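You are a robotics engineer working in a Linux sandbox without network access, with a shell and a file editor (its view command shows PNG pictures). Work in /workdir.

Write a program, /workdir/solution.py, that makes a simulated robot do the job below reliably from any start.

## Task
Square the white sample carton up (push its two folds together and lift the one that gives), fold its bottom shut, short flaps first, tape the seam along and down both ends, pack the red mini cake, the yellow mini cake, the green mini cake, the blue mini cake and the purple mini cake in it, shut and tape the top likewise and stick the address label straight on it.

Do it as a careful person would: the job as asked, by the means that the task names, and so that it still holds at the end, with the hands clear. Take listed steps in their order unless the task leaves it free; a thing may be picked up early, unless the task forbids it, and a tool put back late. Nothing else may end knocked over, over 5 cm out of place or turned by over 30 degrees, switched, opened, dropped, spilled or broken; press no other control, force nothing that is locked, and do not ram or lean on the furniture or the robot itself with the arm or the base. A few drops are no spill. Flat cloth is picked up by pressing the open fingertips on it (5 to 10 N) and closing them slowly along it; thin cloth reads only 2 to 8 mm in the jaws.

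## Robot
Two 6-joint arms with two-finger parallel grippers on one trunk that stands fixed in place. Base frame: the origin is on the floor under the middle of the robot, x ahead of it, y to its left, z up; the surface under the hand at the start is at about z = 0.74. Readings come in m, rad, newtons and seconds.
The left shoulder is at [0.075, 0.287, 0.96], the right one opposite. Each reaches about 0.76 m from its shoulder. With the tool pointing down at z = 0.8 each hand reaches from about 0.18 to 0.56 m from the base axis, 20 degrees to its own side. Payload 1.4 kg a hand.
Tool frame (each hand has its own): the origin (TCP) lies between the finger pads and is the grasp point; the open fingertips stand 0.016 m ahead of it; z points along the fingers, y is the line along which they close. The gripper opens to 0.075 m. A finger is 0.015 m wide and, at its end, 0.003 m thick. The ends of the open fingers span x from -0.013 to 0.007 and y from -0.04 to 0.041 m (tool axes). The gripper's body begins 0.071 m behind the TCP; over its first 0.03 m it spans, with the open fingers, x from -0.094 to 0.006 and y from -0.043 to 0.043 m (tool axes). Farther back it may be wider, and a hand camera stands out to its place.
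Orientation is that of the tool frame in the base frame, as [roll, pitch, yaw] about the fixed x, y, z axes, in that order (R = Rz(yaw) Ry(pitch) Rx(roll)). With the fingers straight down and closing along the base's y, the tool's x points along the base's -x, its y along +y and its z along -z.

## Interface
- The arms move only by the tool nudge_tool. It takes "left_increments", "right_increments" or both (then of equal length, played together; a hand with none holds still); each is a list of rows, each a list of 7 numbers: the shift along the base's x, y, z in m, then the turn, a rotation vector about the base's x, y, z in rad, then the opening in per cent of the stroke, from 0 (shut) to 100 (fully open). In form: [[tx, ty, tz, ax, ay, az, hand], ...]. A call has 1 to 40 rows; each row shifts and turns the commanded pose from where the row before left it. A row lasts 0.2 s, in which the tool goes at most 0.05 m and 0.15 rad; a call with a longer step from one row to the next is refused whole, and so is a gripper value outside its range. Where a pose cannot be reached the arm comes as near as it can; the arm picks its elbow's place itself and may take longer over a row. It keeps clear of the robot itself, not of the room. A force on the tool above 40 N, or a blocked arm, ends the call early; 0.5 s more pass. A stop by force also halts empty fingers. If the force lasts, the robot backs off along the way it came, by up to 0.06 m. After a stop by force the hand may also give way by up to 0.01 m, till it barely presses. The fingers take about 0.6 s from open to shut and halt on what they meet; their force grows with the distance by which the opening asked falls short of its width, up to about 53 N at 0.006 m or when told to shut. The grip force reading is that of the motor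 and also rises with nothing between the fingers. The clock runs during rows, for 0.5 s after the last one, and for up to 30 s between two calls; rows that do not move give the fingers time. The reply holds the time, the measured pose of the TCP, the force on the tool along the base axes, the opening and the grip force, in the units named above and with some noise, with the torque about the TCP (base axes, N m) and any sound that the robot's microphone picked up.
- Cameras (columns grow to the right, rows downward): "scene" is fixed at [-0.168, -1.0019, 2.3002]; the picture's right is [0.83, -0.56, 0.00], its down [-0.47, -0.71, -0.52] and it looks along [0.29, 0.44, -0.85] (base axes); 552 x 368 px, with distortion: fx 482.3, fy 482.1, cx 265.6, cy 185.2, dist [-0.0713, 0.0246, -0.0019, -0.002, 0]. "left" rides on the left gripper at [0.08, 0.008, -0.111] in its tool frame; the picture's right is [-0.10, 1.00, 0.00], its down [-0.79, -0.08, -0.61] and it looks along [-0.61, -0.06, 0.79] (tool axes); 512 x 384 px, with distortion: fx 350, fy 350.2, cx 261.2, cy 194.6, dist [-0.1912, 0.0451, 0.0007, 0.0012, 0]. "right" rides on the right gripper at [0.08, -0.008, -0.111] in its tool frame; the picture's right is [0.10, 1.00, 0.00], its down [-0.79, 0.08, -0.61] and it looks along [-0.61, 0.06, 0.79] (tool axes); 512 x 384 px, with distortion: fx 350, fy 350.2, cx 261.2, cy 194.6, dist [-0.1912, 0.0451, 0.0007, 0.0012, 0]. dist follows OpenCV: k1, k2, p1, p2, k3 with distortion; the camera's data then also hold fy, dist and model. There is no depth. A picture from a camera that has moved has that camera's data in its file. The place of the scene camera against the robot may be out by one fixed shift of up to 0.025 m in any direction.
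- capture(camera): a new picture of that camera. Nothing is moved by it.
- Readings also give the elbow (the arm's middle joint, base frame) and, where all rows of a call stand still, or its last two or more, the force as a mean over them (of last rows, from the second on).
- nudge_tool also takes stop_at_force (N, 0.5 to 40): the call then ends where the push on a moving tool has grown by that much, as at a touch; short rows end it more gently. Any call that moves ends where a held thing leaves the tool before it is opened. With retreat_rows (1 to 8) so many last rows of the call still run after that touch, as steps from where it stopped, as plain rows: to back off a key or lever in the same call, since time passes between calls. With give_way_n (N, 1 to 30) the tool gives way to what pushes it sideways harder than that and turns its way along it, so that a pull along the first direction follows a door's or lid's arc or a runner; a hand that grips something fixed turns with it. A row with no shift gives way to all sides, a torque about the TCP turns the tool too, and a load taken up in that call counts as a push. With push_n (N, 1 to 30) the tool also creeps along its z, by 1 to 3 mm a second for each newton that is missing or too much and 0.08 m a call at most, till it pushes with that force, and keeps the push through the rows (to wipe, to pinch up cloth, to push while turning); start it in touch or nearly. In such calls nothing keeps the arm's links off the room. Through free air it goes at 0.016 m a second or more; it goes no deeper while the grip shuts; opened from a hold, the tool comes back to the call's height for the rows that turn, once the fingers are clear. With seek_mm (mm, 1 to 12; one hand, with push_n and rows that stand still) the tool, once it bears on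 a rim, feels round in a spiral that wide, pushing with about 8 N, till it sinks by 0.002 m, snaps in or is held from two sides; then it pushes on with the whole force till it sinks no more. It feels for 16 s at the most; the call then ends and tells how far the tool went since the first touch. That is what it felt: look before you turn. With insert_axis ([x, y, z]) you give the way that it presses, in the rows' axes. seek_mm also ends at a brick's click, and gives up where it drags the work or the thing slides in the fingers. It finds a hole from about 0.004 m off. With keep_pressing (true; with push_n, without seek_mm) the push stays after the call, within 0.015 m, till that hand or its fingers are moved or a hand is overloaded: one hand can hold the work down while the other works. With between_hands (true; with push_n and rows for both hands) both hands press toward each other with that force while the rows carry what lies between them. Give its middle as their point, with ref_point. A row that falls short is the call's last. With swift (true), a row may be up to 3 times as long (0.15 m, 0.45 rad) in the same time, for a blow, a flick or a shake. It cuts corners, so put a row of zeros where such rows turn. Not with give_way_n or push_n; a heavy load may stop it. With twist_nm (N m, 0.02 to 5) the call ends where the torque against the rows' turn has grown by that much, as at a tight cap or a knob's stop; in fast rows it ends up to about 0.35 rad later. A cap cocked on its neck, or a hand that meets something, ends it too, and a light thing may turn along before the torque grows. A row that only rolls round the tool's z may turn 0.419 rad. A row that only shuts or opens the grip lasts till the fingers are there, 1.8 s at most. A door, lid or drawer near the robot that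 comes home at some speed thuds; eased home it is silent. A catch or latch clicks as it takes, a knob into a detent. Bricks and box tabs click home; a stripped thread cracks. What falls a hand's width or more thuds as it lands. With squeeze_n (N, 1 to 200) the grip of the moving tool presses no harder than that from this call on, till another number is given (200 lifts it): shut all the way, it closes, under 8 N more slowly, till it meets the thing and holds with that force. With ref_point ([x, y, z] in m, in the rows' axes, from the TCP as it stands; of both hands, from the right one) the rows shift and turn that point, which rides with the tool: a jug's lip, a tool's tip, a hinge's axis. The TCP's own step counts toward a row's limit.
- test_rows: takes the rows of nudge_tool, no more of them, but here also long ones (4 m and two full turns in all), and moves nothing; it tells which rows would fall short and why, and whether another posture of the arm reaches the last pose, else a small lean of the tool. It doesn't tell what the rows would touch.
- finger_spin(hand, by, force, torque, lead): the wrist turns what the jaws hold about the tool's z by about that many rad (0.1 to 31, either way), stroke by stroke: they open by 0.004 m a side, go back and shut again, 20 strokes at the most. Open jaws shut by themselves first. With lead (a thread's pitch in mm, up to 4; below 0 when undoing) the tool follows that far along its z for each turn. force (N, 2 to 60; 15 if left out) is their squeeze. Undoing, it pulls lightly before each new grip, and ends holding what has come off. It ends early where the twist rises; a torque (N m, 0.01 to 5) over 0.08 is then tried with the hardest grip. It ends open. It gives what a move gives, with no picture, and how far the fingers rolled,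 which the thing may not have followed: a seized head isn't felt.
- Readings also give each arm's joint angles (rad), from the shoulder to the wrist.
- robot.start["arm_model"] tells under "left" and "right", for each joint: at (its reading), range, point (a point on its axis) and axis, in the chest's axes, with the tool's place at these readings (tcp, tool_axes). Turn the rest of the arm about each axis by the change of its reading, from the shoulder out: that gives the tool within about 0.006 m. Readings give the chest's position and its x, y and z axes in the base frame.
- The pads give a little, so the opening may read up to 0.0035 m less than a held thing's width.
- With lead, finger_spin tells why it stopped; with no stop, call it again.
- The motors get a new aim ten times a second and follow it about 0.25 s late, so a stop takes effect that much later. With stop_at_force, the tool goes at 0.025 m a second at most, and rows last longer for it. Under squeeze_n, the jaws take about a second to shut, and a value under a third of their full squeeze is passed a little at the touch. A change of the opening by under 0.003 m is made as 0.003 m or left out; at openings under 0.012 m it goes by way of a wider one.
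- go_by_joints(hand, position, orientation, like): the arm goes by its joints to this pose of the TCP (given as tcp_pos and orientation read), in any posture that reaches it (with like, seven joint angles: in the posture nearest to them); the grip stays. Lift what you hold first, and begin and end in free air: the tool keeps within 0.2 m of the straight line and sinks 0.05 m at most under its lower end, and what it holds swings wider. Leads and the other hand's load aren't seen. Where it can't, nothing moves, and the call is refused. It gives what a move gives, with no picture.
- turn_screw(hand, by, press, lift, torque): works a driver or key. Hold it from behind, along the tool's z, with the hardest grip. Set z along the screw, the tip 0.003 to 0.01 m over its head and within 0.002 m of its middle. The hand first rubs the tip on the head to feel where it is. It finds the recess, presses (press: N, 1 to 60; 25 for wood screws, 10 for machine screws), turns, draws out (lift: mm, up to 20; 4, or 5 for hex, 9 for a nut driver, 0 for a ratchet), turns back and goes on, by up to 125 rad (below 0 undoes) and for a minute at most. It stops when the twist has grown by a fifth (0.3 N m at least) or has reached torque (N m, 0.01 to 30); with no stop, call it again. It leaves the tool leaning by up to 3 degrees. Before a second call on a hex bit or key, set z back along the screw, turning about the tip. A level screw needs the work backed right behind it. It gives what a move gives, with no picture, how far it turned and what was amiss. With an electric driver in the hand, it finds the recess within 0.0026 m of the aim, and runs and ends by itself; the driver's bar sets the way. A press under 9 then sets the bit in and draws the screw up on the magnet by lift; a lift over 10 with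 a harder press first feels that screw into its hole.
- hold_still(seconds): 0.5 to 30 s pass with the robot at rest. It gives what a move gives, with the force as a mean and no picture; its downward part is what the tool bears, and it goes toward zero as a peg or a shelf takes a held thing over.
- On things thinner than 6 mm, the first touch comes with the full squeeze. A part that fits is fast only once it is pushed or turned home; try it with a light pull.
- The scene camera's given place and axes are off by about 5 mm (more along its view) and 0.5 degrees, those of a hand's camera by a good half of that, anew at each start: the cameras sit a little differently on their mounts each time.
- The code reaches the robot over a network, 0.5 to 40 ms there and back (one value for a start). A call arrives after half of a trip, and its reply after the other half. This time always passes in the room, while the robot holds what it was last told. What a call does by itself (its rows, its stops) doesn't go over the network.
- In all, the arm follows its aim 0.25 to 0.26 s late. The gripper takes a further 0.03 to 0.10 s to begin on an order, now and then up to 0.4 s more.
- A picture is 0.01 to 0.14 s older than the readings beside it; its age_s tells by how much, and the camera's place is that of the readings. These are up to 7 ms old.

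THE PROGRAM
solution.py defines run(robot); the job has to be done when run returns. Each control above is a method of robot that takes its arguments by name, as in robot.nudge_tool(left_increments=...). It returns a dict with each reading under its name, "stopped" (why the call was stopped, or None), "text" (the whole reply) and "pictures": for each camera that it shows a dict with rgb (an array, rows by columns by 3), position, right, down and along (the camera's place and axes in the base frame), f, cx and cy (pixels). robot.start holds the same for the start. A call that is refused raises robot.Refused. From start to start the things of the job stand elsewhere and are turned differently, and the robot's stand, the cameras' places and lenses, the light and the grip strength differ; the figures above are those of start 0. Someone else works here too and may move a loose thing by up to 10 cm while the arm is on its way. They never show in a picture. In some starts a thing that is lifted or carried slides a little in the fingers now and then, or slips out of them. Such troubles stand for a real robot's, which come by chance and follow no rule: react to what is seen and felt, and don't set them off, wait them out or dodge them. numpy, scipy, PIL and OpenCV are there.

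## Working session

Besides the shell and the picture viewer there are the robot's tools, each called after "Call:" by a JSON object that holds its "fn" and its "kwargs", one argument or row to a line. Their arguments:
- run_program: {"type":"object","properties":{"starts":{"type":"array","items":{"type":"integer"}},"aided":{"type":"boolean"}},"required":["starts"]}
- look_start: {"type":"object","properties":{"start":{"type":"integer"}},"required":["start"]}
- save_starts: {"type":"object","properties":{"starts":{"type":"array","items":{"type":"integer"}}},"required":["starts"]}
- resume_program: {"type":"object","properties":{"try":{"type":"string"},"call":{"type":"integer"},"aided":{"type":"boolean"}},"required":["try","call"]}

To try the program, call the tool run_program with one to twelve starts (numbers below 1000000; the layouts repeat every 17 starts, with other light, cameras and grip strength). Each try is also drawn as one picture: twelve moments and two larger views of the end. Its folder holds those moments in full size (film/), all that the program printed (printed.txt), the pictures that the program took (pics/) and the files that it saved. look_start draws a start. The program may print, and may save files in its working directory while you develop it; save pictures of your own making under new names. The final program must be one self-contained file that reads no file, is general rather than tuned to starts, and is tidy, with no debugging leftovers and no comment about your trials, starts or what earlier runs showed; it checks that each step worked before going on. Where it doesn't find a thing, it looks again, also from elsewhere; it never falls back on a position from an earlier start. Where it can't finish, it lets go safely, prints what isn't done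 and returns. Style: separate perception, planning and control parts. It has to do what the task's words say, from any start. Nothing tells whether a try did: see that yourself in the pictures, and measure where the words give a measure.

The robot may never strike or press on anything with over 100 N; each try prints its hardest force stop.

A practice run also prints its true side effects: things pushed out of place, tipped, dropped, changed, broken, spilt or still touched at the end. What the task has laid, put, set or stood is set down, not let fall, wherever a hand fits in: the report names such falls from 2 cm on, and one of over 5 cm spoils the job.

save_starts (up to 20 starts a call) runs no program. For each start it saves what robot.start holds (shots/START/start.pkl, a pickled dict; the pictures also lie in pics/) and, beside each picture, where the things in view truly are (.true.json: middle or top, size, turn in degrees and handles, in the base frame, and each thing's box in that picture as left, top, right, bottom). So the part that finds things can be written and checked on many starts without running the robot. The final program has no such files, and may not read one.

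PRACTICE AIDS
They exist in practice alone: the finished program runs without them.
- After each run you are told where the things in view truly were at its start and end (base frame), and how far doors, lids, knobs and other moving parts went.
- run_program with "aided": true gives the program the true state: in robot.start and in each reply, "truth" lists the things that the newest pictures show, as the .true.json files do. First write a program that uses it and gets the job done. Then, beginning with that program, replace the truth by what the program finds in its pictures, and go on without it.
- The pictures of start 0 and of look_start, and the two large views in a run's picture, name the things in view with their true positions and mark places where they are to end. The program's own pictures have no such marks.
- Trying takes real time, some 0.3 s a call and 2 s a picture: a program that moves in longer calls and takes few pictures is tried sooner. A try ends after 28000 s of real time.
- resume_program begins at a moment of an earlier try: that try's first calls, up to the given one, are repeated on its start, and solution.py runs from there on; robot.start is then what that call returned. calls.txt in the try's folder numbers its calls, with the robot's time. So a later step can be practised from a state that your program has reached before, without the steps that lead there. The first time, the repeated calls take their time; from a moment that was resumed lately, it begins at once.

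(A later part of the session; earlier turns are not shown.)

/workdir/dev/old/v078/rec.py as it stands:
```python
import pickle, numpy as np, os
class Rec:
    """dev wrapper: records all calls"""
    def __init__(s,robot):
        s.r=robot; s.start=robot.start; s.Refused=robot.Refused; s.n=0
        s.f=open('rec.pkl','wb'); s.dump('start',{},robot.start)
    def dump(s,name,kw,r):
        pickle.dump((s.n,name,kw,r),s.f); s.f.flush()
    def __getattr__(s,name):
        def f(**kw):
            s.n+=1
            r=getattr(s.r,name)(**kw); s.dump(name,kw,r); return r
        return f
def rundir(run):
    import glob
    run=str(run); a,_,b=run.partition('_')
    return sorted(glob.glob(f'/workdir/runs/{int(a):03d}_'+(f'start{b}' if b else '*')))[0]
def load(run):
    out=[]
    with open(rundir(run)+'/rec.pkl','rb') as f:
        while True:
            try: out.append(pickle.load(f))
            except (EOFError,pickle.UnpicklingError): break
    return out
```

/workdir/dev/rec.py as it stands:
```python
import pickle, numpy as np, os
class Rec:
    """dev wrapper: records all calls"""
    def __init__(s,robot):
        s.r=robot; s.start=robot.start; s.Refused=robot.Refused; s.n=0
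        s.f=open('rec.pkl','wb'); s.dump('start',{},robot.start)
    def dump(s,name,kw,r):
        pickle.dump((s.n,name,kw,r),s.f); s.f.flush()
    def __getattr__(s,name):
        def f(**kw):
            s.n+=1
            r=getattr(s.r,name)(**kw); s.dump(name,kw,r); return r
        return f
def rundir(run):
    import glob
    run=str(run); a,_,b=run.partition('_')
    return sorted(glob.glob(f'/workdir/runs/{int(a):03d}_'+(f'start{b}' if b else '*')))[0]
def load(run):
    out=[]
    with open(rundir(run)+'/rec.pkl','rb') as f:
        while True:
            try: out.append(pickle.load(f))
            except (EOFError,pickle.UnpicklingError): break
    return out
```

```bash
cd /workdir/dev; cat control.py; cat mover.py
```

```text
from views import *


# =====================================================================================
# Control: moving the arms
# =====================================================================================
STROKE = 0.075
TIP = vec(0, 0, 0.016)
STIFFNESS = vec(80, 80, 80, 10, 10, 10)
LEANS = np.array([expm(unit(axis) * angle * DEG) for angle in (3, 6, 10, 15, 22) for axis in itertools.product((0, -1, 1), repeat=3) if any(axis)])


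class Step:
    """A true pose of the tool, the force that it is to exert there at one of its points, and its opening."""

    def __init__(self, T, force=(0, 0, 0), at=TIP, opening=None, torque=(0, 0, 0)):
        self.T, self.at, self.opening = T, at, opening
        self.wrench = np.r_[force, cross(T[:3, :3] @ at, force) + torque]

    def shifted(self, shift):
        step = Step(shifted(self.T, shift), at=self.at, opening=self.opening)
        step.wrench = self.wrench
        return step

    def toward(self, other, part):
        step = Step(moved(self.T, difference(self.T, other.T) * part), opening=self.opening + (other.opening - self.opening) * part)
        step.wrench = self.wrench + (other.wrench - self.wrench) * part
        return step


def poses_at(points, attitudes, held=TIP):
    """Poses by (point, attitude) that bring a point of the tool to each of the points."""
    T = np.tile(np.eye(4), (len(points), len(attitudes), 1, 1))
    T[..., :3, :3], T[..., :3, 3] = attitudes, np.asarray(points)[:, None] - attitudes @ held
    return T


def jacobian(hand, q):
    T, places, axes = chain(hand, q)
    return np.c_[np.cross(axes, T[:3, 3] - places), axes].T


class Arms:
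    """Both arms, moved in true coordinates through their calibrated models."""

    def __init__(self, robot):
        self.robot = robot
        self.reading = robot.start
        self.model = {hand: ArmModel(hand) for hand in SIDE}
        self.aim, self.goal, self.bias = {}, {}, {hand: np.zeros(3) for hand in SIDE}
        self.adrift = set()
        for hand in SIDE:
            self.stay(hand, STROKE)

    def stay(self, hand, opening=None):
        """Take the place where the hand has got to as its aim."""
        self.aim[hand] = self.read_pose(hand)
        self.goal[hand] = Step(self.where(hand), opening=self.goal[hand].opening if opening is None else opening)

    def adopt(self, models):
        self.model = models
        for hand in SIDE:
            self.goal[hand].T = models[hand].true_pose(inverse(hand, self.aim[hand]))

    def joints(self, hand):
        return np.delete(np.array(self.reading[hand + "_joint angles"], float), 2)

    def read_pose(self, hand):
        return pose(self.reading[hand + "_tcp_pos"], Rotation.from_euler("xyz", self.reading[hand + "_orientation"]).as_matrix())

    def where(self, hand):
        """The true pose of the tool."""
        return self.model[hand].true_pose(self.joints(hand))

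    def aimed(self, hand):
        return self.goal[hand].T

    def width(self, hand):
        return self.reading[hand + "_grip_width"]

    def look(self, hand):
        return View(self.robot.capture(camera=hand)["pictures"][hand], hand, self.joints(hand), self.model[hand])

    def within_reach(self, hand, T, at=TIP):
        """The pose, or if that is beyond reach, the one least turned about a point of the tool that is not."""
        if self.model[hand].margin(T) > -0.01:
            return T
        poses = poses_at([tf(T, at)], LEANS @ T[:3, :3], at)[0]
        return poses[np.argmax(np.minimum(self.model[hand].margin(poses), 0))]

    def command_joints(self, hand, step):
        q = self.model[hand].joints_for(step.T)
        if min((q - JOINT_LOW).min(), (JOINT_HIGH - q).min()) < -0.12:
            raise Failure("a pose is beyond the reach of the %s arm" % hand)
        mass, centre = self.model[hand].load
        q = q + jacobian(hand, q).T @ (step.wrench + Step(step.T, 9.81 * mass * EZ, centre).wrench) / STIFFNESS
        return np.clip(q, JOINT_LOW + 0.002, JOINT_HIGH - 0.002)

    def command_for(self, hand, step):
        return forward(hand, self.command_joints(hand, step))

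    def commands_for(self, steps):
        """Pairs (commanded pose, step) for each hand, with more of them where a row would be too long."""
        commands = {hand: [(self.aim[hand], None)] for hand in steps}
        for row in zip(*steps.values()):
            changes = [difference(commands[hand][-1][0], self.command_for(hand, step)) for hand, step in zip(steps, row)]
            parts = 1 + int(max(max(norm(d[:3]) / 0.049, norm(d[3:]) / 0.148) for d in changes))
            for hand, step, d in zip(steps, row, changes):
                commands[hand] += [(moved(commands[hand][-1][0], d * (k + 1) / parts), step) for k in range(parts)]
        return {hand: pairs[1:] for hand, pairs in commands.items()}

    def was_stopped(self, reply):
        """Take in the reply to a move. A stop makes both hands stay where they are."""
        self.reading = reply
        for hand in SIDE if reply["stopped"] else ():
            self.stay(hand)
            self.adrift.add(hand)
        return reply["stopped"]

    def play(self, steps, **options):
        """Send equally long lists of steps, one per hand. Returns why the motion was cut short, or None."""
        commands = self.commands_for(steps)
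        for first in range(0, max(map(len, commands.values())), 40):
            arguments = dict(options)
            for hand in steps:
                rows = arguments[hand + "_increments"] = []
                for T, step in commands[hand][first:first + 40]:
                    rows.append(difference(self.aim[hand], T).tolist() + [100 * min(1, max(0, step.opening / STROKE))])
                    self.aim[hand], self.goal[hand] = T, step
            if self.was_stopped(self.robot.nudge_tool(**arguments)):
                return self.reading["stopped"]
            short = re.search(r"out of reach[^\n]*?row (\d+)[^\n]*", self.reading["text"])
            if short:
                self.adrift.update(steps)
                for hand in steps:
                    self.aim[hand], self.goal[hand] = commands[hand][first + int(short[1]) - 1]
                return short[0]
        return None

    def follow(self, paths, speed=0.12, turn=0.5, rest=0, **options):
        """Lead each hand through its poses or steps, all hands in step, at up to speed (m/s) and turn (rad/s)."""
        count = max(map(len, paths.values()))
        paths = {hand: [self.goal[hand]] + [s if isinstance(s, Step) else Step(s) for s in list(path) + [path[-1]] * (count - len(path))]
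                 for hand, path in paths.items()}
        seconds = np.full(count, 1e-6)
        for hand, path in paths.items():
            for k, (a, b) in enumerate(zip(path, path[1:])):
                b.T, b.opening = self.within_reach(hand, b.T, b.at), a.opening if b.opening is None else b.opening
                d, sent = difference(a.T, b.T), difference(self.command_for(hand, a), self.command_for(hand, b))
                seconds[k] = max(seconds[k], norm(d[:3]) / speed, norm(d[3:]) / turn, norm(sent[:3]) / 0.21, norm(sent[3:]) / 0.64,
                                 norm(b.wrench[:3] - a.wrench[:3]) / 15, abs(b.opening - a.opening) / 0.125)
        clock = np.r_[0, np.cumsum(seconds)]
        rows = int(np.ceil(clock[-1] / 0.2))
        places = np.interp(np.r_[np.arange(1, rows + 1) / rows, [1] * rest] * clock[-1], clock, np.arange(count + 1))
        return self.play({hand: [path[k].toward(path[k + 1], place - k) for place in places for k in [min(int(place), count - 1)]]
                          for hand, path in paths.items()}, **options)

    def go(self, hand, *path, **options):
        return self.follow({hand: path}, **options)

    def postures_along(self, hand, postures, count=40):
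        """Evenly spaced postures from the present one through the given ones."""
        postures = [self.model[hand].joints_for(self.aimed(hand))] + list(postures)
        knots = np.r_[0, np.cumsum([np.abs(b - a).max() + 1e-9 for a, b in zip(postures, postures[1:])])]
        return np.array([np.interp(np.linspace(0, knots[-1], count + 1)[1:], knots, joint) for joint in np.transpose(postures)]).T

    def swing(self, routes, opening=None, speed=0.21, turn=0.64):
        """Move by the joints through lists of postures, both hands at once."""
        paths = {}
        for hand, postures in routes.items():
            along, self.bias[hand] = self.postures_along(hand, postures), np.zeros(3)
            start, end = self.goal[hand].opening, (opening or {}).get(hand, self.goal[hand].opening)
            paths[hand] = [Step(self.model[hand].true_pose(q), opening=width) for q, width in zip(along, np.linspace(start, end, len(along)))]
        return self.follow(paths, speed, turn)

    def jump(self, hand, q, goal=None):
        """A quick move through free air to joint readings. After it the commanded pose is known for sure."""
        T = forward(hand, q)
        reply = self.robot.go_by_joints(hand=hand, position=T[:3, 3].tolist(), like=np.insert(q, 2, 0).tolist(),
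                                        orientation=Rotation.from_matrix(T[:3, :3]).as_euler("xyz").tolist())
        self.aim[hand], self.goal[hand] = T, goal or Step(self.model[hand].true_pose(q), opening=self.goal[hand].opening)
        self.adrift.discard(hand)
        return self.was_stopped(reply)

    def heard(self, sound):
        return sound in str(self.reading.get("heard"))

    def grip(self, hand, opening, rows=3, **options):
        step = self.goal[hand].toward(self.goal[hand], 0)
        step.opening = opening
        return self.play({hand: [step] * rows}, **options)

    def rest(self, seconds=0.5):
        self.reading = self.robot.hold_still(seconds=seconds)

    def settle(self, targets, tolerance=0.0015, tries=3):
        """Make up for the joints' friction till the tools truly stand at their targets."""
        for _ in range(tries):
            errors = {hand: difference(self.where(hand), T) for hand, T in targets.items()}
            off = {hand: d for hand, d in errors.items() if norm(d[:3]) > tolerance or norm(d[3:]) > 10 * tolerance}
            if not off:
                break
            self.follow({hand: [moved(self.aimed(hand), 0.8 * d)] for hand, d in off.items()})

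    def track(self, legs, free=np.eye(3), gain=0.6, meanwhile=None, sliding=False, **options):
        """Follow legs of steps, one leg a call, and make up along the free directions for where the tools fall short.
        Another hand may take plain steps meanwhile. If sliding, what is between the fingers may leave them."""
        for leg in legs:
            for hand in leg:
                self.bias[hand] = self.bias[hand] @ np.transpose(free) @ free
            paths = {**{hand: [step.shifted(self.bias[hand]) for step in steps] for hand, steps in leg.items()}, **(meanwhile or {})}
            stop = self.follow(paths, **options)
            if sliding and "left the tool" in str(stop):
                stop = self.follow(paths, **options)
            if stop:
                raise Failure("an arm was stopped: %s" % stop)
            for hand, steps in leg.items():
                short = tf(steps[-1].T, steps[-1].at) - tf(self.where(hand), steps[-1].at)
                self.bias[hand] = np.clip(self.bias[hand] + gain * (short @ np.transpose(free)) @ free, -0.03, 0.03)
from search import *


PARK = {"left": vec(-0.5, -0.3, 1.7, 1.3, 1.57, 0), "right": vec(-0.7, -0.3, 1.7, 1.3, 1.57, 0)}
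NOTHING = np.zeros((0, 4))


class Mover(Arms):
    """Arms that find their own way among the known things."""

    def __init__(self, robot):
        super().__init__(robot)
        self.things = {"table": TABLE, "trunk": TRUNK}
        self.held = {hand: NOTHING for hand in SIDE}
        self.leeway = 0.0  # merit that is granted to every pose

    def blocks(self, without=()):
        return [block for name, thing in self.things.items() if name not in without for block in thing.blocks()]

    @contextlib.contextmanager
    def supposing(self, changes):
        """Plan as if the named things were as given; None stands for gone."""
        known = self.things
        self.things = {name: thing for name, thing in {**known, **changes}.items() if thing}
        try:
            yield
        finally:
            self.things = known

    def shape(self, hand, opening=None):
        return np.vstack([hand_balls(hand, self.goal[hand].opening if opening is None else opening), self.held[hand]])

    def posture(self, hand):
        return self.model[hand].joints_for(self.aimed(hand))

    def spheres(self, hand, poses, opening=None):
        return arm_balls(self.model[hand], self.model[hand].rough_joints(np.asarray(poses)), self.shape(hand, opening))

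    def body(self, hand):
        """Spheres round the arm as it stands, without its load."""
        return arm_balls(self.model[hand], self.joints(hand), hand_balls(hand, self.goal[hand].opening))

    def commanded_spheres(self, hand, steps, opening):
        return arm_balls(self.model[hand], [self.command_joints(hand, step) for step in steps], hand_balls(hand, opening))

    def room(self, hand, opening=None, without=(), alone=False):
        other = OTHER[hand]
        return Room(self.model[hand], self.shape(hand, opening), self.blocks(without), None if alone else self.spheres(other, self.aimed(other)))

    def merits(self, hand, poses, opening=None, without=(), touched=(), alone=True, ends=2):
        """How roomy each pose is: the least of joint margin (rad) and clearance (dm).
        The fingers' ends count for nothing, and the hand may come close to the touched blocks."""
        poses = np.asarray(poses)
        postures = self.model[hand].rough_joints(poses.reshape(-1, 4, 4))
        merits = joint_margin(postures)
        reached = merits > -0.05 - self.leeway
        if reached.any():
            room = self.room(hand, opening, without, alone)
            room.in_hand = room.in_hand[ends:]
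            room_merits = 10 * room.clearance(postures[reached])
            if touched:
                room_merits = np.minimum(room_merits, 0.05 + 20 * gaps(*arm_balls(room.model, postures[reached], room.in_hand), touched))
            merits[reached] = np.minimum(merits[reached], room_merits)
        return merits.reshape(poses.shape[:-2]) + self.leeway

    def way(self, hand, target, opening):
        q = self.model[hand].joints_for(self.within_reach(hand, target)) if np.ndim(target) == 2 else target
        if joint_margin(q) < -0.1:
            raise Failure("a pose is beyond the reach of the %s arm" % hand)
        shunned = self.blocks(set(self.things) - {"carton"})
        return self.room(hand, max(self.goal[hand].opening, opening)).route(self.posture(hand), q, shunned)

    def travel(self, targets, opening=None, **options):
        """Move hands to postures or poses, round whatever is in the way; both at once where they stay well apart."""
        opening = {hand: self.goal[hand].opening if opening is None else opening[hand] if isinstance(opening, dict) else opening for hand in targets}
        waiting = list(targets)
        while waiting:
            routes = {hand: route for hand in waiting for route in [self.way(hand, targets[hand], opening[hand])] if route}
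            if not routes:
                stuck = OTHER[waiting[0]]
                if len(waiting) < 2 or norm(self.posture(stuck) - PARK[stuck]) < 0.01:
                    raise Failure("the %s arm has no free way" % waiting[0])
                self.travel({stuck: PARK[stuck]})
                continue
            if len(routes) == 2:
                a, b = (arm_balls(self.model[hand], self.postures_along(hand, routes[hand]), self.shape(hand, STROKE)) for hand in SIDE)
                if min(gaps_between((a[0][i], a[1]), (b[0][j], b[1])).min() for i, j in (np.s_[5:, :-5], np.s_[:, :], np.s_[:-5, 5:])) < 0.03:
                    del routes["left"]
            stop = self.swing(routes, opening, **options)
            if stop:
                raise Failure("an arm was stopped on its way: %s" % stop)
            waiting = [hand for hand in waiting if hand not in routes]
        for hand in self.adrift & set(targets):
            with contextlib.suppress(self.robot.Refused):
                self.jump(hand, inverse(hand, self.aim[hand]), self.goal[hand])

    def take(self, hand, spheres, mass=0.0, centre=(0, 0, 0)):
        """From now on the hand carries these spheres and this mass, given in the tool frame."""
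        self.held[hand], self.model[hand].load = spheres, (mass, np.asarray(centre, float))

    def let_go(self, hand, opening):
        """Open the hand where it is, with no push left in the arm that would throw it down."""
        self.take(hand, NOTHING)
        self.play({hand: [Step(raised(self.where(hand), 0.002), opening=opening)] * 3})
```

```bash
cd /workdir/dev; sed -n 1,140p plans.py; cat btrace.py; cat go.sh; cat lg.sh
```

```text
from mover import *


# =====================================================================================
# Planning: the motions of each step
# =====================================================================================
PADS_DOWN = ATTITUDES[(ATTITUDES[:, 2, 2] < -0.55) & (ATTITUDES[:, 2, 0] < 0.6)]  # at other leans the smooth finger touches first
STEEP = PADS_DOWN[PADS_DOWN[:, 2, 2] < -0.75]
FLAP_ENTRY, PINCH_OPENING, OFF_FLAP = 0.052, 0.035, pose((0, 0, 0.046))
EYE = vec(0.08, 0, -0.111)
STANDING = ("feeder", "bench", "board", "trunk")
STANDING_YAW, FOLDING_YAW, TAPING_YAW = -70 * DEG, -59 * DEG, -53 * DEG


def plan_view(arms, hand, target, direction, distance=0.42, beside=None):
    """A pose from which the hand's camera looks at the target, as nearly as can be along the direction, and past the other hand
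    where it is or at the pose beside."""
    sight = unit(vec(-0.47, -0.046 * SIDE[hand], 0.88))
    attitudes = ATTITUDES[ATTITUDES @ sight @ unit(direction) > 0.6]
    poses = np.concatenate([poses_at([target], attitudes, EYE + reach * sight)[0] for reach in (distance, distance - 0.07)])
    other, radii = arms.spheres(OTHER[hand], arms.aimed(OTHER[hand]) if beside is None else beside)
    merits = kept_apart(arms, hand, poses, arms.merits(hand, poses, STROKE, alone=False, ends=0), STROKE, (other, radii + 0.02)) - 0.1
    eyes = poses[:, :3, 3] + poses[:, :3, :3] @ EYE
    line = eyes[:, None] + np.linspace(0.1, 0.7, 7)[:, None] * (target - eyes)[:, None]
    hidden = np.clip(0.05 - gaps_between((line, np.zeros(7)), (other, radii)), 0, 0.1)
    swing = np.abs(arms.model[hand].rough_joints(poses) - arms.posture(hand)).max(1)
    liking = 0.4 * poses[:, :3, :3] @ sight @ unit(direction) - 0.025 * swing - 2 * hidden + 0.3 * np.linalg.norm(eyes - target, axis=1)
    return best(poses, merits, "look", 0.2, np.where(merits > 0, liking, -9))


def plan_drag(arms, carton, goal, spots):
    """Closed fingertips on spots of the carton's upper side, and their paths as they take it to the goal."""
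    cartons = [carton.moved_to(between(carton.T, goal, part)) for part in np.linspace(0, 1, 4)]
    poses = {hand: poses_at([c.at(*spot) for c in cartons], STEEP) for hand, spot in spots.items()}
    merits = {hand: [np.minimum(arms.merits(hand, row, 0, ("carton", "table"), c.blocks(), ends=4), -0.62 - STEEP[:, 2, 2])
                     for row, c in zip(poses[hand], cartons)] for hand in spots}
    if len(spots) == 2:
        return smoothest_pair(arms, poses, merits, 0)
    path, merit = smoothest(poses["right"], merits["right"])
    return {"right": path}, merit


def clearance(arms, points, names):
    """The least distance between points and the named things."""
    return min(block.distance(points).min() for name in names for block in arms.things[name].blocks())


def room_for(arms, points):
    """The merit of a place or way of the carton, given by its points, for being clear of the other things and on the table."""
    others = [name for name in arms.things if name not in ("carton", "table")]
    return 10 * min(clearance(arms, points, others), arms.things["bench"].inside(points).min() + 0.06)


def fold_tool(hand, flat, along_wall, height):
    """A closed fingertip on the middle line of the flat carton, measured from the middle of its lower long wall."""
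    place, yaw = footing(flat)
    u, tilt = heading(yaw), {"left": 32, "right": 25}[hand] * DEG
    return placed(frame(SIDE[hand] * u * np.sin(tilt) - EZ * np.cos(tilt), x=cross(u, EZ)), TIP, tf(on_table(place, yaw), (along_wall, 0, height)))


def on_arc(flat, angle):
    """The right hand on the carton's right fold when the short walls stand at this angle (degrees)."""
    return fold_tool("right", flat, LENGTH / 2 + 0.169 * np.cos(angle * DEG), 0.002 + 0.169 * np.sin(angle * DEG))


def squaring_poses(flat):
    return {"left": np.array([fold_tool("left", flat, *spot) for spot in ((-0.132, 0.05), (-0.115, 0.004), (-0.16, 0.04), (-0.24, 0.12))]),
            "right": np.array([fold_tool("right", flat, 0.32, height) for height in (0.007, 0.05)] + [on_arc(flat, angle) for angle in (20, 60, 100, 138)])}


def squaring_sweep(flat):
    return np.concatenate([lying_carton(*footing(flat), shear * DEG).points(19) for shear in (88, 0, -16, -32, -48)])


def standing_site(arms, yaw):
    """The pose on the table at which the standing carton is best worked on."""
    sites = [on_table((x, y), yaw) for x in np.arange(0.42, 0.475, 0.01) for y in np.arange(-0.26, -0.155, 0.01)]
    outline, merits = Carton(pose(TOP * EZ)).points(), []
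    for site in sites:
        points = tf(site, outline)
        merits.append(10 * min(clearance(arms, points, STANDING), arms.things["bench"].inside(points).min() + 0.06))
    return best(sites, merits, "stand the carton", 0.25, [-norm(site[:2, 3] - (0.445, -0.222)) for site in sites])


def plan_squaring_site(arms, flat, enough):
    """The flat carton at the nearest place where it can be squared and, if possible, stood up; where it lies, if that has merit enough."""
    stand, movable = standing_site(arms, STANDING_YAW), [name for name in arms.things if name not in (*STANDING, "table")]
    sites = [lying_carton((x, y), yaw * DEG, FLAT) for x in np.arange(0.34, 0.5, 0.02) for y in np.arange(-0.25, -0.14, 0.02) for yaw in (-100, -90, -80)]
    tests = (lambda site: 10 * min(clearance(arms, squaring_sweep(site), STANDING) - 0.006, arms.things["bench"].inside(np.r_[footing(site)[0], 0]) - 0.08),
             lambda site: min(arms.merits(hand, poses, 0, ("table",)).min() for hand, poses in squaring_poses(site).items()),
             lambda site: 0.06 + 0.6 * plan_stand_up(arms, site.sheared(0), stand, HEIGHT / 2 + FLAP)[2])
    with arms.supposing(dict.fromkeys(movable)):
        return first_fit(flat, sites, tests, "square the carton", enough, 0.13)


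def squaring_zone(arms, flat, there):
    """Points that the carton and the hands pass as it is brought to its site, squared and stood up."""
    way = [flat.moved_to(between(flat.T, there.T, part)).points() for part in (0.33, 0.66) if there is not flat]
    hands = [arms.spheres(hand, poses, 0) for hand, poses in squaring_poses(there).items()]
    hands = [(centres - radii[:, None] * EZ).reshape(-1, 3) for centres, radii in hands]
    stands = [Carton(raised(standing_site(arms, yaw), TOP)).points() for yaw in (STANDING_YAW, TAPING_YAW)]
    return np.concatenate([squaring_sweep(there)] + way + hands + stands)


def plan_stand_up(arms, carton, site, foot):
    """The right hand's path as it holds the upper flap and rolls the lying carton onto its far end, which is `foot`
    from the middle. Returns the pose that meets the flap, the path, its merit and the carton at the end."""
    corner, apex = vec(0, -(WIDTH + CARD) / 2, -foot), np.arctan2(foot + 0.05, 0.175)
    first, yaw, last = azimuth(carton.T[:3, 0]), azimuth(site[:3, 0]), tf(site, (0, corner[1], 0))
    start = tf(pose((*carton.T[:2, 3], TABLE_Z - corner[1]), lying(first)), corner)
    tips = np.r_[np.linspace(0, apex, 5), np.linspace(apex, PI / 2, 5)[1:]]
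    cartons = [carton.moved_to(placed(lying(first + (yaw - first) * part) @ rx(-tip), corner, start + (last - start) * part))
               for tip, part in zip(tips, np.minimum(1, tips / apex))]
    slopes = np.arange(0, 125, 5) * DEG
    grips = np.array([pose((0, side, 0.065), frame(vec(0, np.sin(slant * DEG), -np.cos(slant * DEG)), y=flip * EX))
                      for side in (-0.04, 0, 0.04) for slant in range(-45, 46, 15) for flip in (1, -1)])
    merits = np.full((len(tips), len(grips), len(slopes)), -1.0)
    for row, c, tip in zip(merits, cartons, tips):
        lead = np.interp(tip, [0, apex, PI / 2], [0, 18 * DEG, -25 * DEG])
        fit = (slopes - tip > lead - 1e-6) & (slopes - tip < (31 if tip == 0 else 46) * DEG)
        flaps = np.array([c.flap(FAR_FLAP, tip - slope) for slope in slopes[fit]])
        row[:, fit] = arms.merits("right", flaps[None] @ grips[:, None], 0.02, ("carton",), c.blocks((FAR_FLAP,)), ends=6)
    meets = np.array([[pose((carton.flap(FAR_FLAP) @ grip)[:3, 3], (cartons[0].flap(FAR_FLAP, -slope) @ grip)[:3, :3]) for slope in slopes[:7]]
                      for grip in grips])
    for back in (0, FLAP_ENTRY):
        merits[0, :, :7] = np.minimum(merits[0, :, :7], arms.merits("right", drawn_back(meets, back), 0.05, ("carton",)) - 0.05)
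    leaving = drawn_back(np.array([cartons[-1].flap(FAR_FLAP, PI / 2 - slope) for slope in slopes])[None] @ grips[:, None], 0.045)
    merits[-1] = np.minimum(merits[-1], arms.merits("right", leaving, 0.05, ("carton",)) + 0.05)
    merits = np.minimum(merits, 0.3 - 1.5 * np.abs(grips[:, 1, 3, None]) - 0.12 * np.abs(grips[:, 1, 2, None]))
    merits[0] = np.minimum(merits[0], 0.3 - 0.25 * slopes)
    k, chosen, merit = roomiest(merits, 6)
    return meets[k, chosen[0]], [c.flap(FAR_FLAP, tip - slopes[j]) @ grips[k] for c, tip, j in zip(cartons, tips, chosen)], merit, cartons[-1]


def plan_rising_site(arms, carton, foot):
    """The lying carton at the nearest place where it can be stood up."""
    stand = standing_site(arms, STANDING_YAW)
    sites = [carton.moved_to(pose((x, y, carton.T[2, 3]), lying(yaw * DEG)))
             for x in np.arange(0.36, 0.53, 0.02) for y in np.arange(-0.29, -0.14, 0.02) for yaw in (-100, -90, -80)]
    tests = (lambda site: room_for(arms, site.points(19)), lambda site: plan_stand_up(arms, site, stand, foot)[2])
"""btrace.py RUN_S [v]: buckle attempts: tips in the true flat carton's frame"""
from drive import *
from rec import load, rundir
H='left' if 'l' in sys.argv else 'right'
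for run in [a for a in sys.argv[1:] if len(a)>1]:
    cks=sorted(glob.glob(rundir(run)+'/ck_[0-9]*.pkl') or glob.glob('/workdir/runs/*_start%s/ck_051*.pkl'%run.split('_')[1])); M=pickle.load(open(cks[0],'rb'))['arms']['model']; tr={}; rows=[]; on=False
    for n,name,kw,r in load(run):
        tr.update({t['name'].replace('white sample ','').replace('carton ',''):t for t in r.get('truth',[])})
        if name!='nudge_tool' or 'carton' not in tr: continue
        c=tr['carton']; F=inv(on_table(c['centre'],c['yaw']*DEG)); T={h:F@M[h].true_pose(np.delete(r[h+'_joint angles'],2)) for h in SIDE}; p={h:tf(T[h],TIP)*1000 for h in SIDE}
        ang=tr.get('left wall',tr.get('right wall'))['now']
        if ang>80: break
        ok=p['left'][0]<-100 and p['left'][2]<12 and p['right'][2]<70 and r['right_grip_width']<.002 and abs(T['right'][0,2]+.42)<.2 and abs(T['right'][1,2])<.15
        if ok or on:
            if 'v' in sys.argv: print(n,'L %.1f %.1f %.1f R %.1f %.1f %.1f'%(*p['left'],*p['right']),'tilt %.1f %.1f'%(np.arcsin(-T['right'][0,2])/DEG,np.arcsin(T['right'][1,2])/DEG),'c',c['centre'],c['yaw'],'a',ang,'F',(F[:3,:3]@r['right_contact_force']).round())
            else: rows.append('%s%.0f/%.1f%s'%('' if on else '\n%s %d: '%(run,n),p[H][0],p[H][2],'(%.0f)'%ang if ang>2.5 else ''))
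            on=ok
        else: on=False
    print(*rows,end='')
#!/bin/bash
# go.sh [checkpoint-glob] [until]: write the dev stub
ck=None; [ -n "$1" ] && [ "$1" != - ] && ck="'$(ls /workdir/runs/$1 | tail -1)'"
un=None; [ -n "$2" ] && un="'$2'"
printf "import sys\nsys.path.insert(0,'/workdir/dev')\nimport drive\ndef run(robot): drive.run(robot,$ck,$un,${3:-5})\n" > /workdir/solution.py; tail -1 /workdir/solution.py
#!/bin/bash
for d in /workdir/runs/$1*; do echo "== $d"; grep "^TEXT\|TROUBLE\|^TAPE\|^MOVED\|^SIGHT\|^HOLD\|^MISFIT\|^FOUND\|Trace$2" $d/log.txt | grep -v "heard: rip$" | cut -c1-230; grep "^DONE" $d/log.txt | tail -1; done
```

```bash
cd /workdir/dev; export OMP_NUM_THREADS=1 OPENBLAS_NUM_THREADS=1; ./py btrace.py v 85_255 | head -90; ls /workdir/runs/085_start255 | head -40; cat drive.py
```

```text
96 L -139.6 0.4 7.9 R 306.0 7.4 8.0 tilt 24.9 -0.2 c [0.359, -0.163, 0.742] -87.0 a 2.0 F [-3. -3.  2.]
97 L -146.0 -3.7 -4.7 R 310.5 10.4 -4.0 tilt 24.1 0.4 c [0.359, -0.163, 0.742] -87.0 a 2.0 F [-3. -3.  4.]
98 L -135.6 -3.3 -4.7 R 290.1 4.0 -2.7 tilt 25.1 -1.1 c [0.359, -0.163, 0.742] -87.0 a 2.0 F [ 4.  7. -3.]
99 L -135.6 -3.3 -4.7 R 289.5 6.1 1.3 tilt 25.2 -1.0 c [0.359, -0.163, 0.742] -87.0 a 2.0 F [ 4.  4. -2.]
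100 L -135.6 -3.3 -4.7 R 291.1 6.3 3.4 tilt 25.3 -1.0 c [0.359, -0.163, 0.742] -87.0 a 2.0 F [ 5.  6. -2.]
101 L -121.2 1.7 -0.0 R 286.1 6.3 6.8 tilt 27.1 -1.2 c [0.359, -0.158, 0.743] -87.0 a 2.0 F [ 5.  4. -2.]
102 L -118.3 1.8 1.4 R 281.2 5.9 8.6 tilt 28.4 -1.1 c [0.359, -0.158, 0.743] -87.0 a 2.0 F [ 2. -2. -1.]
103 L -53.1 5.1 76.7 R 148.9 -14.5 61.7 tilt 52.0 -6.9 c [0.362, -0.183, 0.742] -88.0 a 2.0 F [-0. -1.  1.]
132 L -138.8 4.2 11.9 R 308.6 10.2 13.1 tilt 24.6 0.3 c [0.36, -0.149, 0.742] -78.0 a 2.0 F [-5. -4.  1.]
133 L -140.0 2.3 8.0 R 307.8 7.4 7.4 tilt 24.9 -0.2 c [0.36, -0.149, 0.742] -78.0 a 2.0 F [-7. -8.  2.]
134 L -146.3 -1.3 -5.0 R 309.5 8.9 -3.4 tilt 24.4 -0.2 c [0.36, -0.149, 0.742] -78.0 a 2.0 F [-1. -1.  6.]
135 L -138.7 -2.3 -3.8 R 292.7 4.6 -3.7 tilt 24.7 -0.7 c [0.36, -0.149, 0.742] -78.0 a 2.0 F [-1. -1. -0.]
136 L -138.4 -2.0 -3.6 R 291.4 6.0 -0.2 tilt 25.0 -1.0 c [0.36, -0.149, 0.742] -78.0 a 2.0 F [ 4.  4. -2.]
137 L -138.4 -2.0 -3.6 R 292.0 8.9 3.5 tilt 25.0 -0.8 c [0.36, -0.149, 0.742] -78.0 a 2.0 F [ 6.  6. -1.]
138 L -138.4 -2.0 -3.6 R 292.3 7.1 1.5 tilt 25.0 -0.7 c [0.36, -0.149, 0.742] -78.0 a 2.0 F [ 5.  5. -2.]
139 L -138.4 -2.0 -3.6 R 292.0 7.5 3.0 tilt 25.1 -0.8 c [0.36, -0.149, 0.742] -78.0 a 2.0 F [ 6.  6. -1.]
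140 L -121.2 3.1 1.6 R 286.7 5.8 4.5 tilt 27.2 -1.3 c [0.359, -0.143, 0.742] -78.0 a 2.0 F [-0. -2.  0.]
141 L -60.6 16.5 33.3 R 248.7 1.1 24.2 tilt 37.6 -3.4 c [0.356, -0.128, 0.742] -78.0 a 2.0 F [ 1.  2. -1.]
171 L -137.9 2.0 9.0 R 309.7 5.9 6.5 tilt 24.8 -0.5 c [0.361, -0.161, 0.742] -81.0 a 2.0 F [ 1.  1. -0.]
172 L -145.8 -1.7 -4.9 R 312.1 8.5 -3.5 tilt 24.3 0.0 c [0.361, -0.161, 0.742] -81.0 a 2.0 F [-3. -4.  5.]
173 L -136.4 -0.9 -3.0 R 292.6 3.0 -2.3 tilt 24.9 -1.0 c [0.361, -0.161, 0.742] -81.0 a 2.0 F [ 7.  8. -2.]
174 L -136.4 -0.9 -3.0 R 292.9 5.6 3.3 tilt 24.9 -1.0 c [0.361, -0.161, 0.742] -81.0 a 2.0 F [ 7.  8. -3.]
175 L -136.4 -0.9 -3.0 R 292.6 7.2 5.9 tilt 25.0 -0.9 c [0.361, -0.161, 0.742] -81.0 a 2.0 F [ 6.  6. -2.]
176 L -121.9 3.4 3.1 R 280.4 5.1 10.2 tilt 28.0 -1.4 c [0.361, -0.158, 0.742] -81.0 a 2.0 F [ 6.  6. -2.]
177 L -79.7 12.4 31.6 R 232.5 -2.2 29.3 tilt 38.0 -3.6 c [0.361, -0.158, 0.742] -81.0 a 2.0 F [-1. -1.  0.]
199 L -137.8 -0.5 8.3 R 308.7 1.6 7.3 tilt 24.9 -0.0 c [0.361, -0.158, 0.742] -81.0 a 2.0 F [ 4.  4. -0.]
200 L -144.9 -2.1 -4.8 R 311.3 2.9 -4.0 tilt 24.6 0.2 c [0.361, -0.158, 0.742] -81.0 a 2.0 F [-0. -0.  6.]
201 L -134.0 -3.4 -4.2 R 295.2 -1.1 -2.6 tilt 24.9 -0.5 c [0.361, -0.158, 0.742] -81.0 a 2.0 F [ 4.  6. -1.]
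202 L -134.0 -3.4 -4.2 R 291.7 0.6 0.6 tilt 25.1 -1.0 c [0.361, -0.158, 0.742] -81.0 a 2.0 F [ 4.  5. -1.]
203 L -134.0 -3.4 -4.2 R 293.6 1.9 3.1 tilt 25.0 -0.8 c [0.361, -0.158, 0.742] -81.0 a 2.0 F [ 4.  4. -1.]
204 L -121.6 2.4 0.4 R 286.9 1.1 5.0 tilt 27.1 -1.0 c [0.36, -0.154, 0.742] -81.0 a 2.0 F [ 2.  1. -2.]
205 L -118.4 2.5 2.4 R 283.9 2.8 8.0 tilt 27.8 -1.0 c [0.36, -0.154, 0.743] -81.0 a 2.0 F [10. -1. -1.]
206 L -115.2 1.4 5.9 R 280.9 6.9 5.5 tilt 27.6 0.6 c [0.363, -0.155, 0.742] -81.0 a 2.0 F [19. -5.  1.]
207 L 60.8 7.8 93.0 R 261.8 -0.7 46.3 tilt 48.1 -3.6 c [0.355, -0.073, 0.742] -82.0 a 2.0 F [-3. -3.  1.]
241 L -138.8 1.8 7.4 R 309.1 5.1 8.4 tilt 24.9 -0.2 c [0.362, -0.161, 0.742] -80.0 a 2.0 F [1. 2. 0.]
242 L -145.7 -0.7 -5.5 R 310.9 6.8 -3.7 tilt 24.4 0.2 c [0.362, -0.161, 0.742] -80.0 a 2.0 F [2. 1. 6.]
243 L -135.6 -2.6 -4.1 R 295.8 3.8 -2.7 tilt 24.5 -0.2 c [0.362, -0.161, 0.742] -80.0 a 2.0 F [ 6.  7. -1.]
244 L -135.6 -2.6 -4.1 R 291.8 3.0 -1.2 tilt 25.1 -0.8 c [0.362, -0.161, 0.742] -80.0 a 2.0 F [ 0. -2. -1.]
245 L -135.6 -2.6 -4.1 R 292.5 5.4 1.2 tilt 25.1 -0.8 c [0.362, -0.161, 0.742] -80.0 a 2.0 F [ 5.  4. -2.]
246 L -135.6 -2.6 -4.1 R 292.8 5.2 2.8 tilt 25.0 -0.9 c [0.362, -0.161, 0.742] -80.0 a 2.0 F [ 5.  6. -1.]
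247 L -120.9 3.2 0.7 R 287.8 2.4 4.4 tilt 27.0 -1.1 c [0.362, -0.156, 0.742] -80.0 a 2.0 F [ 2.  1. -1.]
248 L -59.3 11.2 31.8 R 250.1 -3.2 25.9 tilt 37.7 -3.5 c [0.36, -0.139, 0.742] -80.0 a 2.0 F [ 3.  4. -2.]
270 L -137.9 4.2 8.9 R 310.1 0.1 7.7 tilt 25.0 0.2 c [0.36, -0.139, 0.742] -80.0 a 2.0 F [-4. -4.  1.]
271 L -144.9 0.5 -4.8 R 312.9 3.2 -4.0 tilt 24.4 0.8 c [0.36, -0.139, 0.742] -80.0 a 2.0 F [0. 1. 7.]
272 L -134.0 -0.1 -4.4 R 293.3 -3.6 -3.5 tilt 25.1 -0.6 c [0.36, -0.139, 0.742] -80.0 a 2.0 F [ 5.  6. -2.]
273 L -134.0 -0.1 -4.4 R 294.5 0.3 4.0 tilt 25.0 -0.5 c [0.36, -0.139, 0.742] -80.0 a 2.0 F [ 6.  6. -2.]
274 L -121.9 2.5 -1.0 R 286.7 4.3 7.5 tilt 27.2 -1.4 c [0.359, -0.135, 0.742] -81.0 a 2.0 F [ 5.  5. -2.]
275 L -103.3 8.0 28.6 R 209.7 -3.1 26.5 tilt 37.6 -4.3 c [0.366, -0.159, 0.742] -82.0 a 2.0 F [ 1.  2. -1.]
calls.txt
ck_051_upend.pkl
ck_089_upend.pkl
ck_093_upend.pkl
ck_118_upend.pkl
ck_126_upend.pkl
ck_130_upend.pkl
ck_156_upend.pkl
ck_164_upend.pkl
ck_168_upend.pkl
ck_192_upend.pkl
ck_196_upend.pkl
ck_226_upend.pkl
ck_234_upend.pkl
ck_238_upend.pkl
ck_263_upend.pkl
ck_267_upend.pkl
ck_290_upend.pkl
film
film.png
log.txt
pics
printed.txt
rec.pkl
see_051_things.pkl
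see_054_cake.pkl
see_068_cake.pkl
see_089_carton.pkl
see_093_carton.pkl
see_118_carton.pkl
see_126_carton.pkl
see_130_carton.pkl
see_156_carton.pkl
see_164_carton.pkl
see_168_carton.pkl
see_192_carton.pkl
see_196_carton.pkl
see_226_carton.pkl
see_234_carton.pkl
see_238_carton.pkl
"""dev driver: truth-backed finders, checkpoints, dry world"""
import glob, time, copy
import job as J
from job import *
from lab import Lab, log, pickle, os, sys, traceback
from lab2 import true_carton
np.set_printoptions(precision=3,suppress=True,linewidth=200)
import worker as W
def relabel(c,guess):
    best=None
    for s in ((1,1,1),(1,-1,-1),(-1,1,-1),(-1,-1,1)):
        T=c.T@pose(R=np.diag(s).astype(float)); score=np.trace(T[:3,:3].T@guess.T[:3,:3])
        if best is None or score>best[0]: best=(score,Carton(T,{(e*s[2],a,d*s[a]):v for (e,a,d),v in c.flaps.items()},c.shear*s[2]))
    return best[1]
def truth_carton(truth):
    """frame with z toward the top end"""
    loc={'left':-EX,'right':EX,'front':EY,'back':-EY}
    shear=(90-truth.get('right wall',truth.get('left wall'))['now'])*DEG; best=None
    for sh in (shear,-shear):
        c=Carton(np.eye(4),None,sh); P=[];Q=[]
        for k,t in truth.items():
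            w=k.split()
            if k=='carton': P.append(c.hinge(1,1,1)[:3,3]*vec(1,1,0)); Q.append(t['centre'])
            elif w[-1]=='flap':
                key=(1 if w[1]=='top' else -1,int(w[0] in('front','back')),int(loc[w[0]].sum())); P.append(c.hinge(*key)[:3,3]); Q.append(t['pivot']); c.flaps[key]=t['now']*DEG
            elif w[-1]=='wall': P.append(c.hinge(1,int(w[0]=='back'),int(loc[w[0]].sum()))[:3,3]*vec(1,1,0)); Q.append(t['centre'])
        P,Q=np.array(P),np.array(Q); R,e=Rotation.align_vectors(Q-Q.mean(0),P-P.mean(0)); R=R.as_matrix(); c.T=pose(Q.mean(0)-R@P.mean(0),R)
        if best is None or e<best[0]: best=(e,c)
    return best[1],best[0]
def show(c):
    f=lambda e:' '.join('%d'%round(c.flaps[(e,)+k[1:]]/DEG) for k in (LEFT_FLAP,RIGHT_FLAP,NEAR_FLAP,FAR_FLAP))
    return 'at %s yaw %.1f z%s shear %.1f LRNF %s / %s'%(c.T[:3,3],azimuth(c.T[:3,0])/DEG,c.T[:3,2].round(2),c.shear/DEG,f(1),f(-1))
def err(t,x): return 'NONE' if x is None else '%.0f %.0f %.1f'%(*(x.middle-t.middle)[:2]*1000,difference(t.T,x.T)[5]/DEG*bool(x.TURN))
def cerr(t,c): return err(t,c)+' z%.0f sh%.1f fl '%((c.T-t.T)[2,3]*1000,(c.shear-t.shear)/DEG)+' '.join('%.0f'%((c.flaps[k]-t.flaps[k])/DEG) for k in SHORT_FLAPS+LONG_FLAPS)
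NAMES=['survey','upend','bottom','turn',*COLOURS,'top','label']
def true_thing(lab,name,near):
    if name=='gun': t=lab.truth['red tape gun']; return Gun.lying_at(t['centre'],t['yaw']*DEG)
    if name=='feeder': t=lab.truth['address label']; return Feeder(pose(t['centre'],rz((t['yaw']+90)*DEG)))
    if name in COLOURS: return Cake(on_table(min(lab.cakes if lab.n>60 else lab.all_cakes.values(),key=lambda t:norm(t['centre']-near.middle))['centre']),name)
    fresh={k:t for k,t in lab.truth.items() if t['n']>lab.n-2 or lab.n<60}
    c,e=truth_carton({**{k:t for k,t in lab.truth.items() if 'wall' in k and not any('wall' in f for f in fresh)},**fresh})
    for k,t in lab.truth.items():
        w=k.split()
        if w[-1]=='flap': c.flaps[(1 if w[1]=='top' else -1,int(w[0] in('front','back')),1 if w[0] in('right','front') else -1)]=t['now']*DEG
    return relabel(c,near)
class Stop(Exception): pass
class DevJob(Job):
    stage=0; troubles=0; limit=99
    def true(s,name,near):
        try: return true_thing(s.arms.robot,name,near)
        except Exception: return None
    def keep(s,kind,**k):
        a=s.arms; pickle.dump(dict(kind=kind,views=k.pop('views',None) or [e.view for e in s.seen],n=a.robot.n,arms=[a.spheres(h,a.where(h)) for h in SIDE],things=dict(s.things),**k),open('see_%03d_%s.pkl'%(a.robot.n,kind),'wb'))
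    def survey(s):
        def cal(views):
            m=calibrate(views); s.views=views; log('MISFIT %.2f'%m[1]); return m
        W.calibrate=cal; super().survey(); true={k:s.true(k,s.things[k]) for k in SOUGHT}
        s.keep('things',views=s.__dict__.pop('views'),true={**s.things,**true})
        log('FOUND',*['%s %s [%s]'%(k,s.things[k].middle[:2].round(2),true[k] and err(true[k],s.things[k])) for k in SOUGHT])
    def see_carton(s,*g,**k):
        guesses=g or s.guesses or [s.carton]; before=dict(s.things); c=super().see_carton(*g,**k); t=s.true('carton',c)
        log('SEE',s.arms.robot.n,sys._getframe(1).f_code.co_name,show(c),'off',err(guesses[0],c),'like %.2f'%likeness(c,s.seen),'ERR',t and cerr(t,c))
        for n in ('gun',*COLOURS):
            if s.things.get(n) is not before.get(n): log('MOVED',n,err(before[n],s.things[n]))
        s.keep('carton',expected=guesses[0],guesses=guesses,true=t or c)
        if not k: checkpoint(s)
        return c
    def still_there(s,name,hand,*a,**k):
        e=s.things[name]
        try: return super().still_there(name,hand,*a,**k)
        finally:
            x=s.things.get(name); t=s.true(name,x or e); log('THING',s.arms.robot.n,name,'off',err(e,x),'like %.2f'%likeness(x or e,s.seen),'ERR',t and err(t,x)); s.keep(name if name not in COLOURS else 'cake',expected=e,true=t or x)
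    def sight_gun(s):
        g=None
        try: g=super().sight_gun(); return g
        finally:
            G=Gun(s.arms.where('right')@inv(TAPING_GRIP)); c=s.carton; t=s.true('carton',c); tg=dict(s.arms.robot.truth.get('red tape gun',{})); s.keep('sight',expected=G,true=t,gun=tg)
            from gtrue import true_gun
            N=g is not None and GunNose(s.arms.where('right')@inv(g))
            log('SIGHT',s.arms.robot.n,N and (inv(G.T)@N.T)[:3,3]*1000,N and 'like %.2f'%likeness(N,s.seen,.3),'true',tg and t and (inv(G.T)@c.T@inv(t.T)@true_gun(G.T,tg))[:3,3]*1000,'gap %.3f'%np.ptp(c.gap))
    def hold_long_flaps(s):
        try: super().hold_long_flaps()
        finally: log('HOLD %.1f'%(1000*(s.arms.where('left')-s.arms.aimed('left'))[2,3]))
    def tape(s,grip):
        a=s.arms; old=a.track; out=[]
        def tr(legs,*x,**k):
            old(legs,*x,**k); st=legs[0]['right'][0]
            if norm(st.wrench[:3])>3: out.append('%d'%(1000*(tf(a.where('right'),st.at)-tf(st.T,st.at))@unit(st.wrench[:3])))
        a.track=tr
        try: super().tape(grip)
        finally: a.__dict__.pop('track',0); log('BEYOND',*out)
    def look_inside(s):
        ev=super().look_inside(); c=s.carton; x=find(c,ev,shown=.2); s.keep('inside',expected=c,true=c)
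        log('INSIDE',s.arms.robot.n,err(c,x),'like %.2f'%likeness(x or c,ev,.2)); return ev
    def lift(s,hand,name,*a):
        if name=='gun': log('STAYS %.2f'%likeness(s.things[name],s.seen,.05)); s.keep('near',expected=s.things[name],true=s.things[name])
        log('LIFT',s.arms.robot.n,hand,name,'width %.4f'%s.arms.width(hand)); super().lift(hand,name,*a)
    def is_taped(s):
        if not s.carton.shut: return False
        a=taped_share(s.carton,s.seen,-.115,.115),taped_depth(s.carton,s.seen,-1); r=super().is_taped()
        log('TAPE %.2f %.3f'%a,'%.3f'%taped_depth(s.carton,s.seen,1),r); s.keep('tape',expected=s.carton,true=s.carton); return r
    def recover(s):
        log('RECOVER',s.arms.robot.n)
        try: super().recover()
        except Exception: log(traceback.format_exc()); raise
    def attempt(s,step,tries=6):
        def f():
            try: step()
            except (Failure,s.arms.robot.Refused) as e:
                log('TROUBLE',s.arms.robot.n,e,'<',*[x.name+':%d'%x.lineno for x in traceback.extract_tb(e.__traceback__)[1:]]); s.arms.robot.capture(camera='scene'); s.troubles+=1
                if s.troubles>s.limit: raise Stop
                raise
        return super().attempt(f,tries)
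def checkpoint(job):
    a=job.arms; lab=a.robot; d={k:v for k,v in a.__dict__.items() if k not in('robot','reading','track')}
    for f in glob.glob('ck_%03d_*'%lab.n): os.remove(f)
    pickle.dump(dict(arms=d,job={k:v for k,v in job.__dict__.items() if k not in('arms','things','seen','troubles','limit')},n=lab.n,truth=lab.truth,cakes=lab.cakes,all_cakes=lab.all_cakes,
        reading={k:v for k,v in a.reading.items() if k!='pictures'}),open('ck_%03d_%s.pkl'%(lab.n,(NAMES+['end'])[job.stage]),'wb'))
def load_checkpoint(job,lab,f):
    d=pickle.load(open(f,'rb')); job.arms.__dict__.update(d['arms']); job.arms.reading=d['reading']; job.things=job.arms.things; job.__dict__.update(d['job'])
    lab.n,lab.truth,lab.cakes,lab.all_cakes=d['n'],d['truth'],d['cakes'],d['all_cakes']
def run(robot,ck=None,until=None,limit=5):
    lab=Lab(robot); t0=time.time()
    if ck:
        class S: start=pickle.load(open(ck,'rb'))['reading']
        job=DevJob(S); job.arms.robot=lab; load_checkpoint(job,lab,ck); job.look(SIDE)
    else: job=DevJob(lab)
    job.limit=limit; steps=job.steps(); last=NAMES.index(until)+1 if until else len(steps)
    try:
        while job.stage<last and job.attempt(steps[job.stage][1]):
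            log('DONE',lab.n,NAMES[job.stage],'t=%.0f real=%.0f cpu=%.0f'%(job.arms.reading['time'],time.time()-t0,time.process_time())); job.stage+=1; checkpoint(job)
        if job.stage==len(steps): job.attempt(job.return_gun,3); job.park(*SIDE)
        print('reached',(NAMES+['end'])[job.stage])
    except Exception as e:
        isinstance(e,Stop) or log(traceback.format_exc()); print('FAILED',lab.n,NAMES[min(job.stage,10)],repr(e))
```

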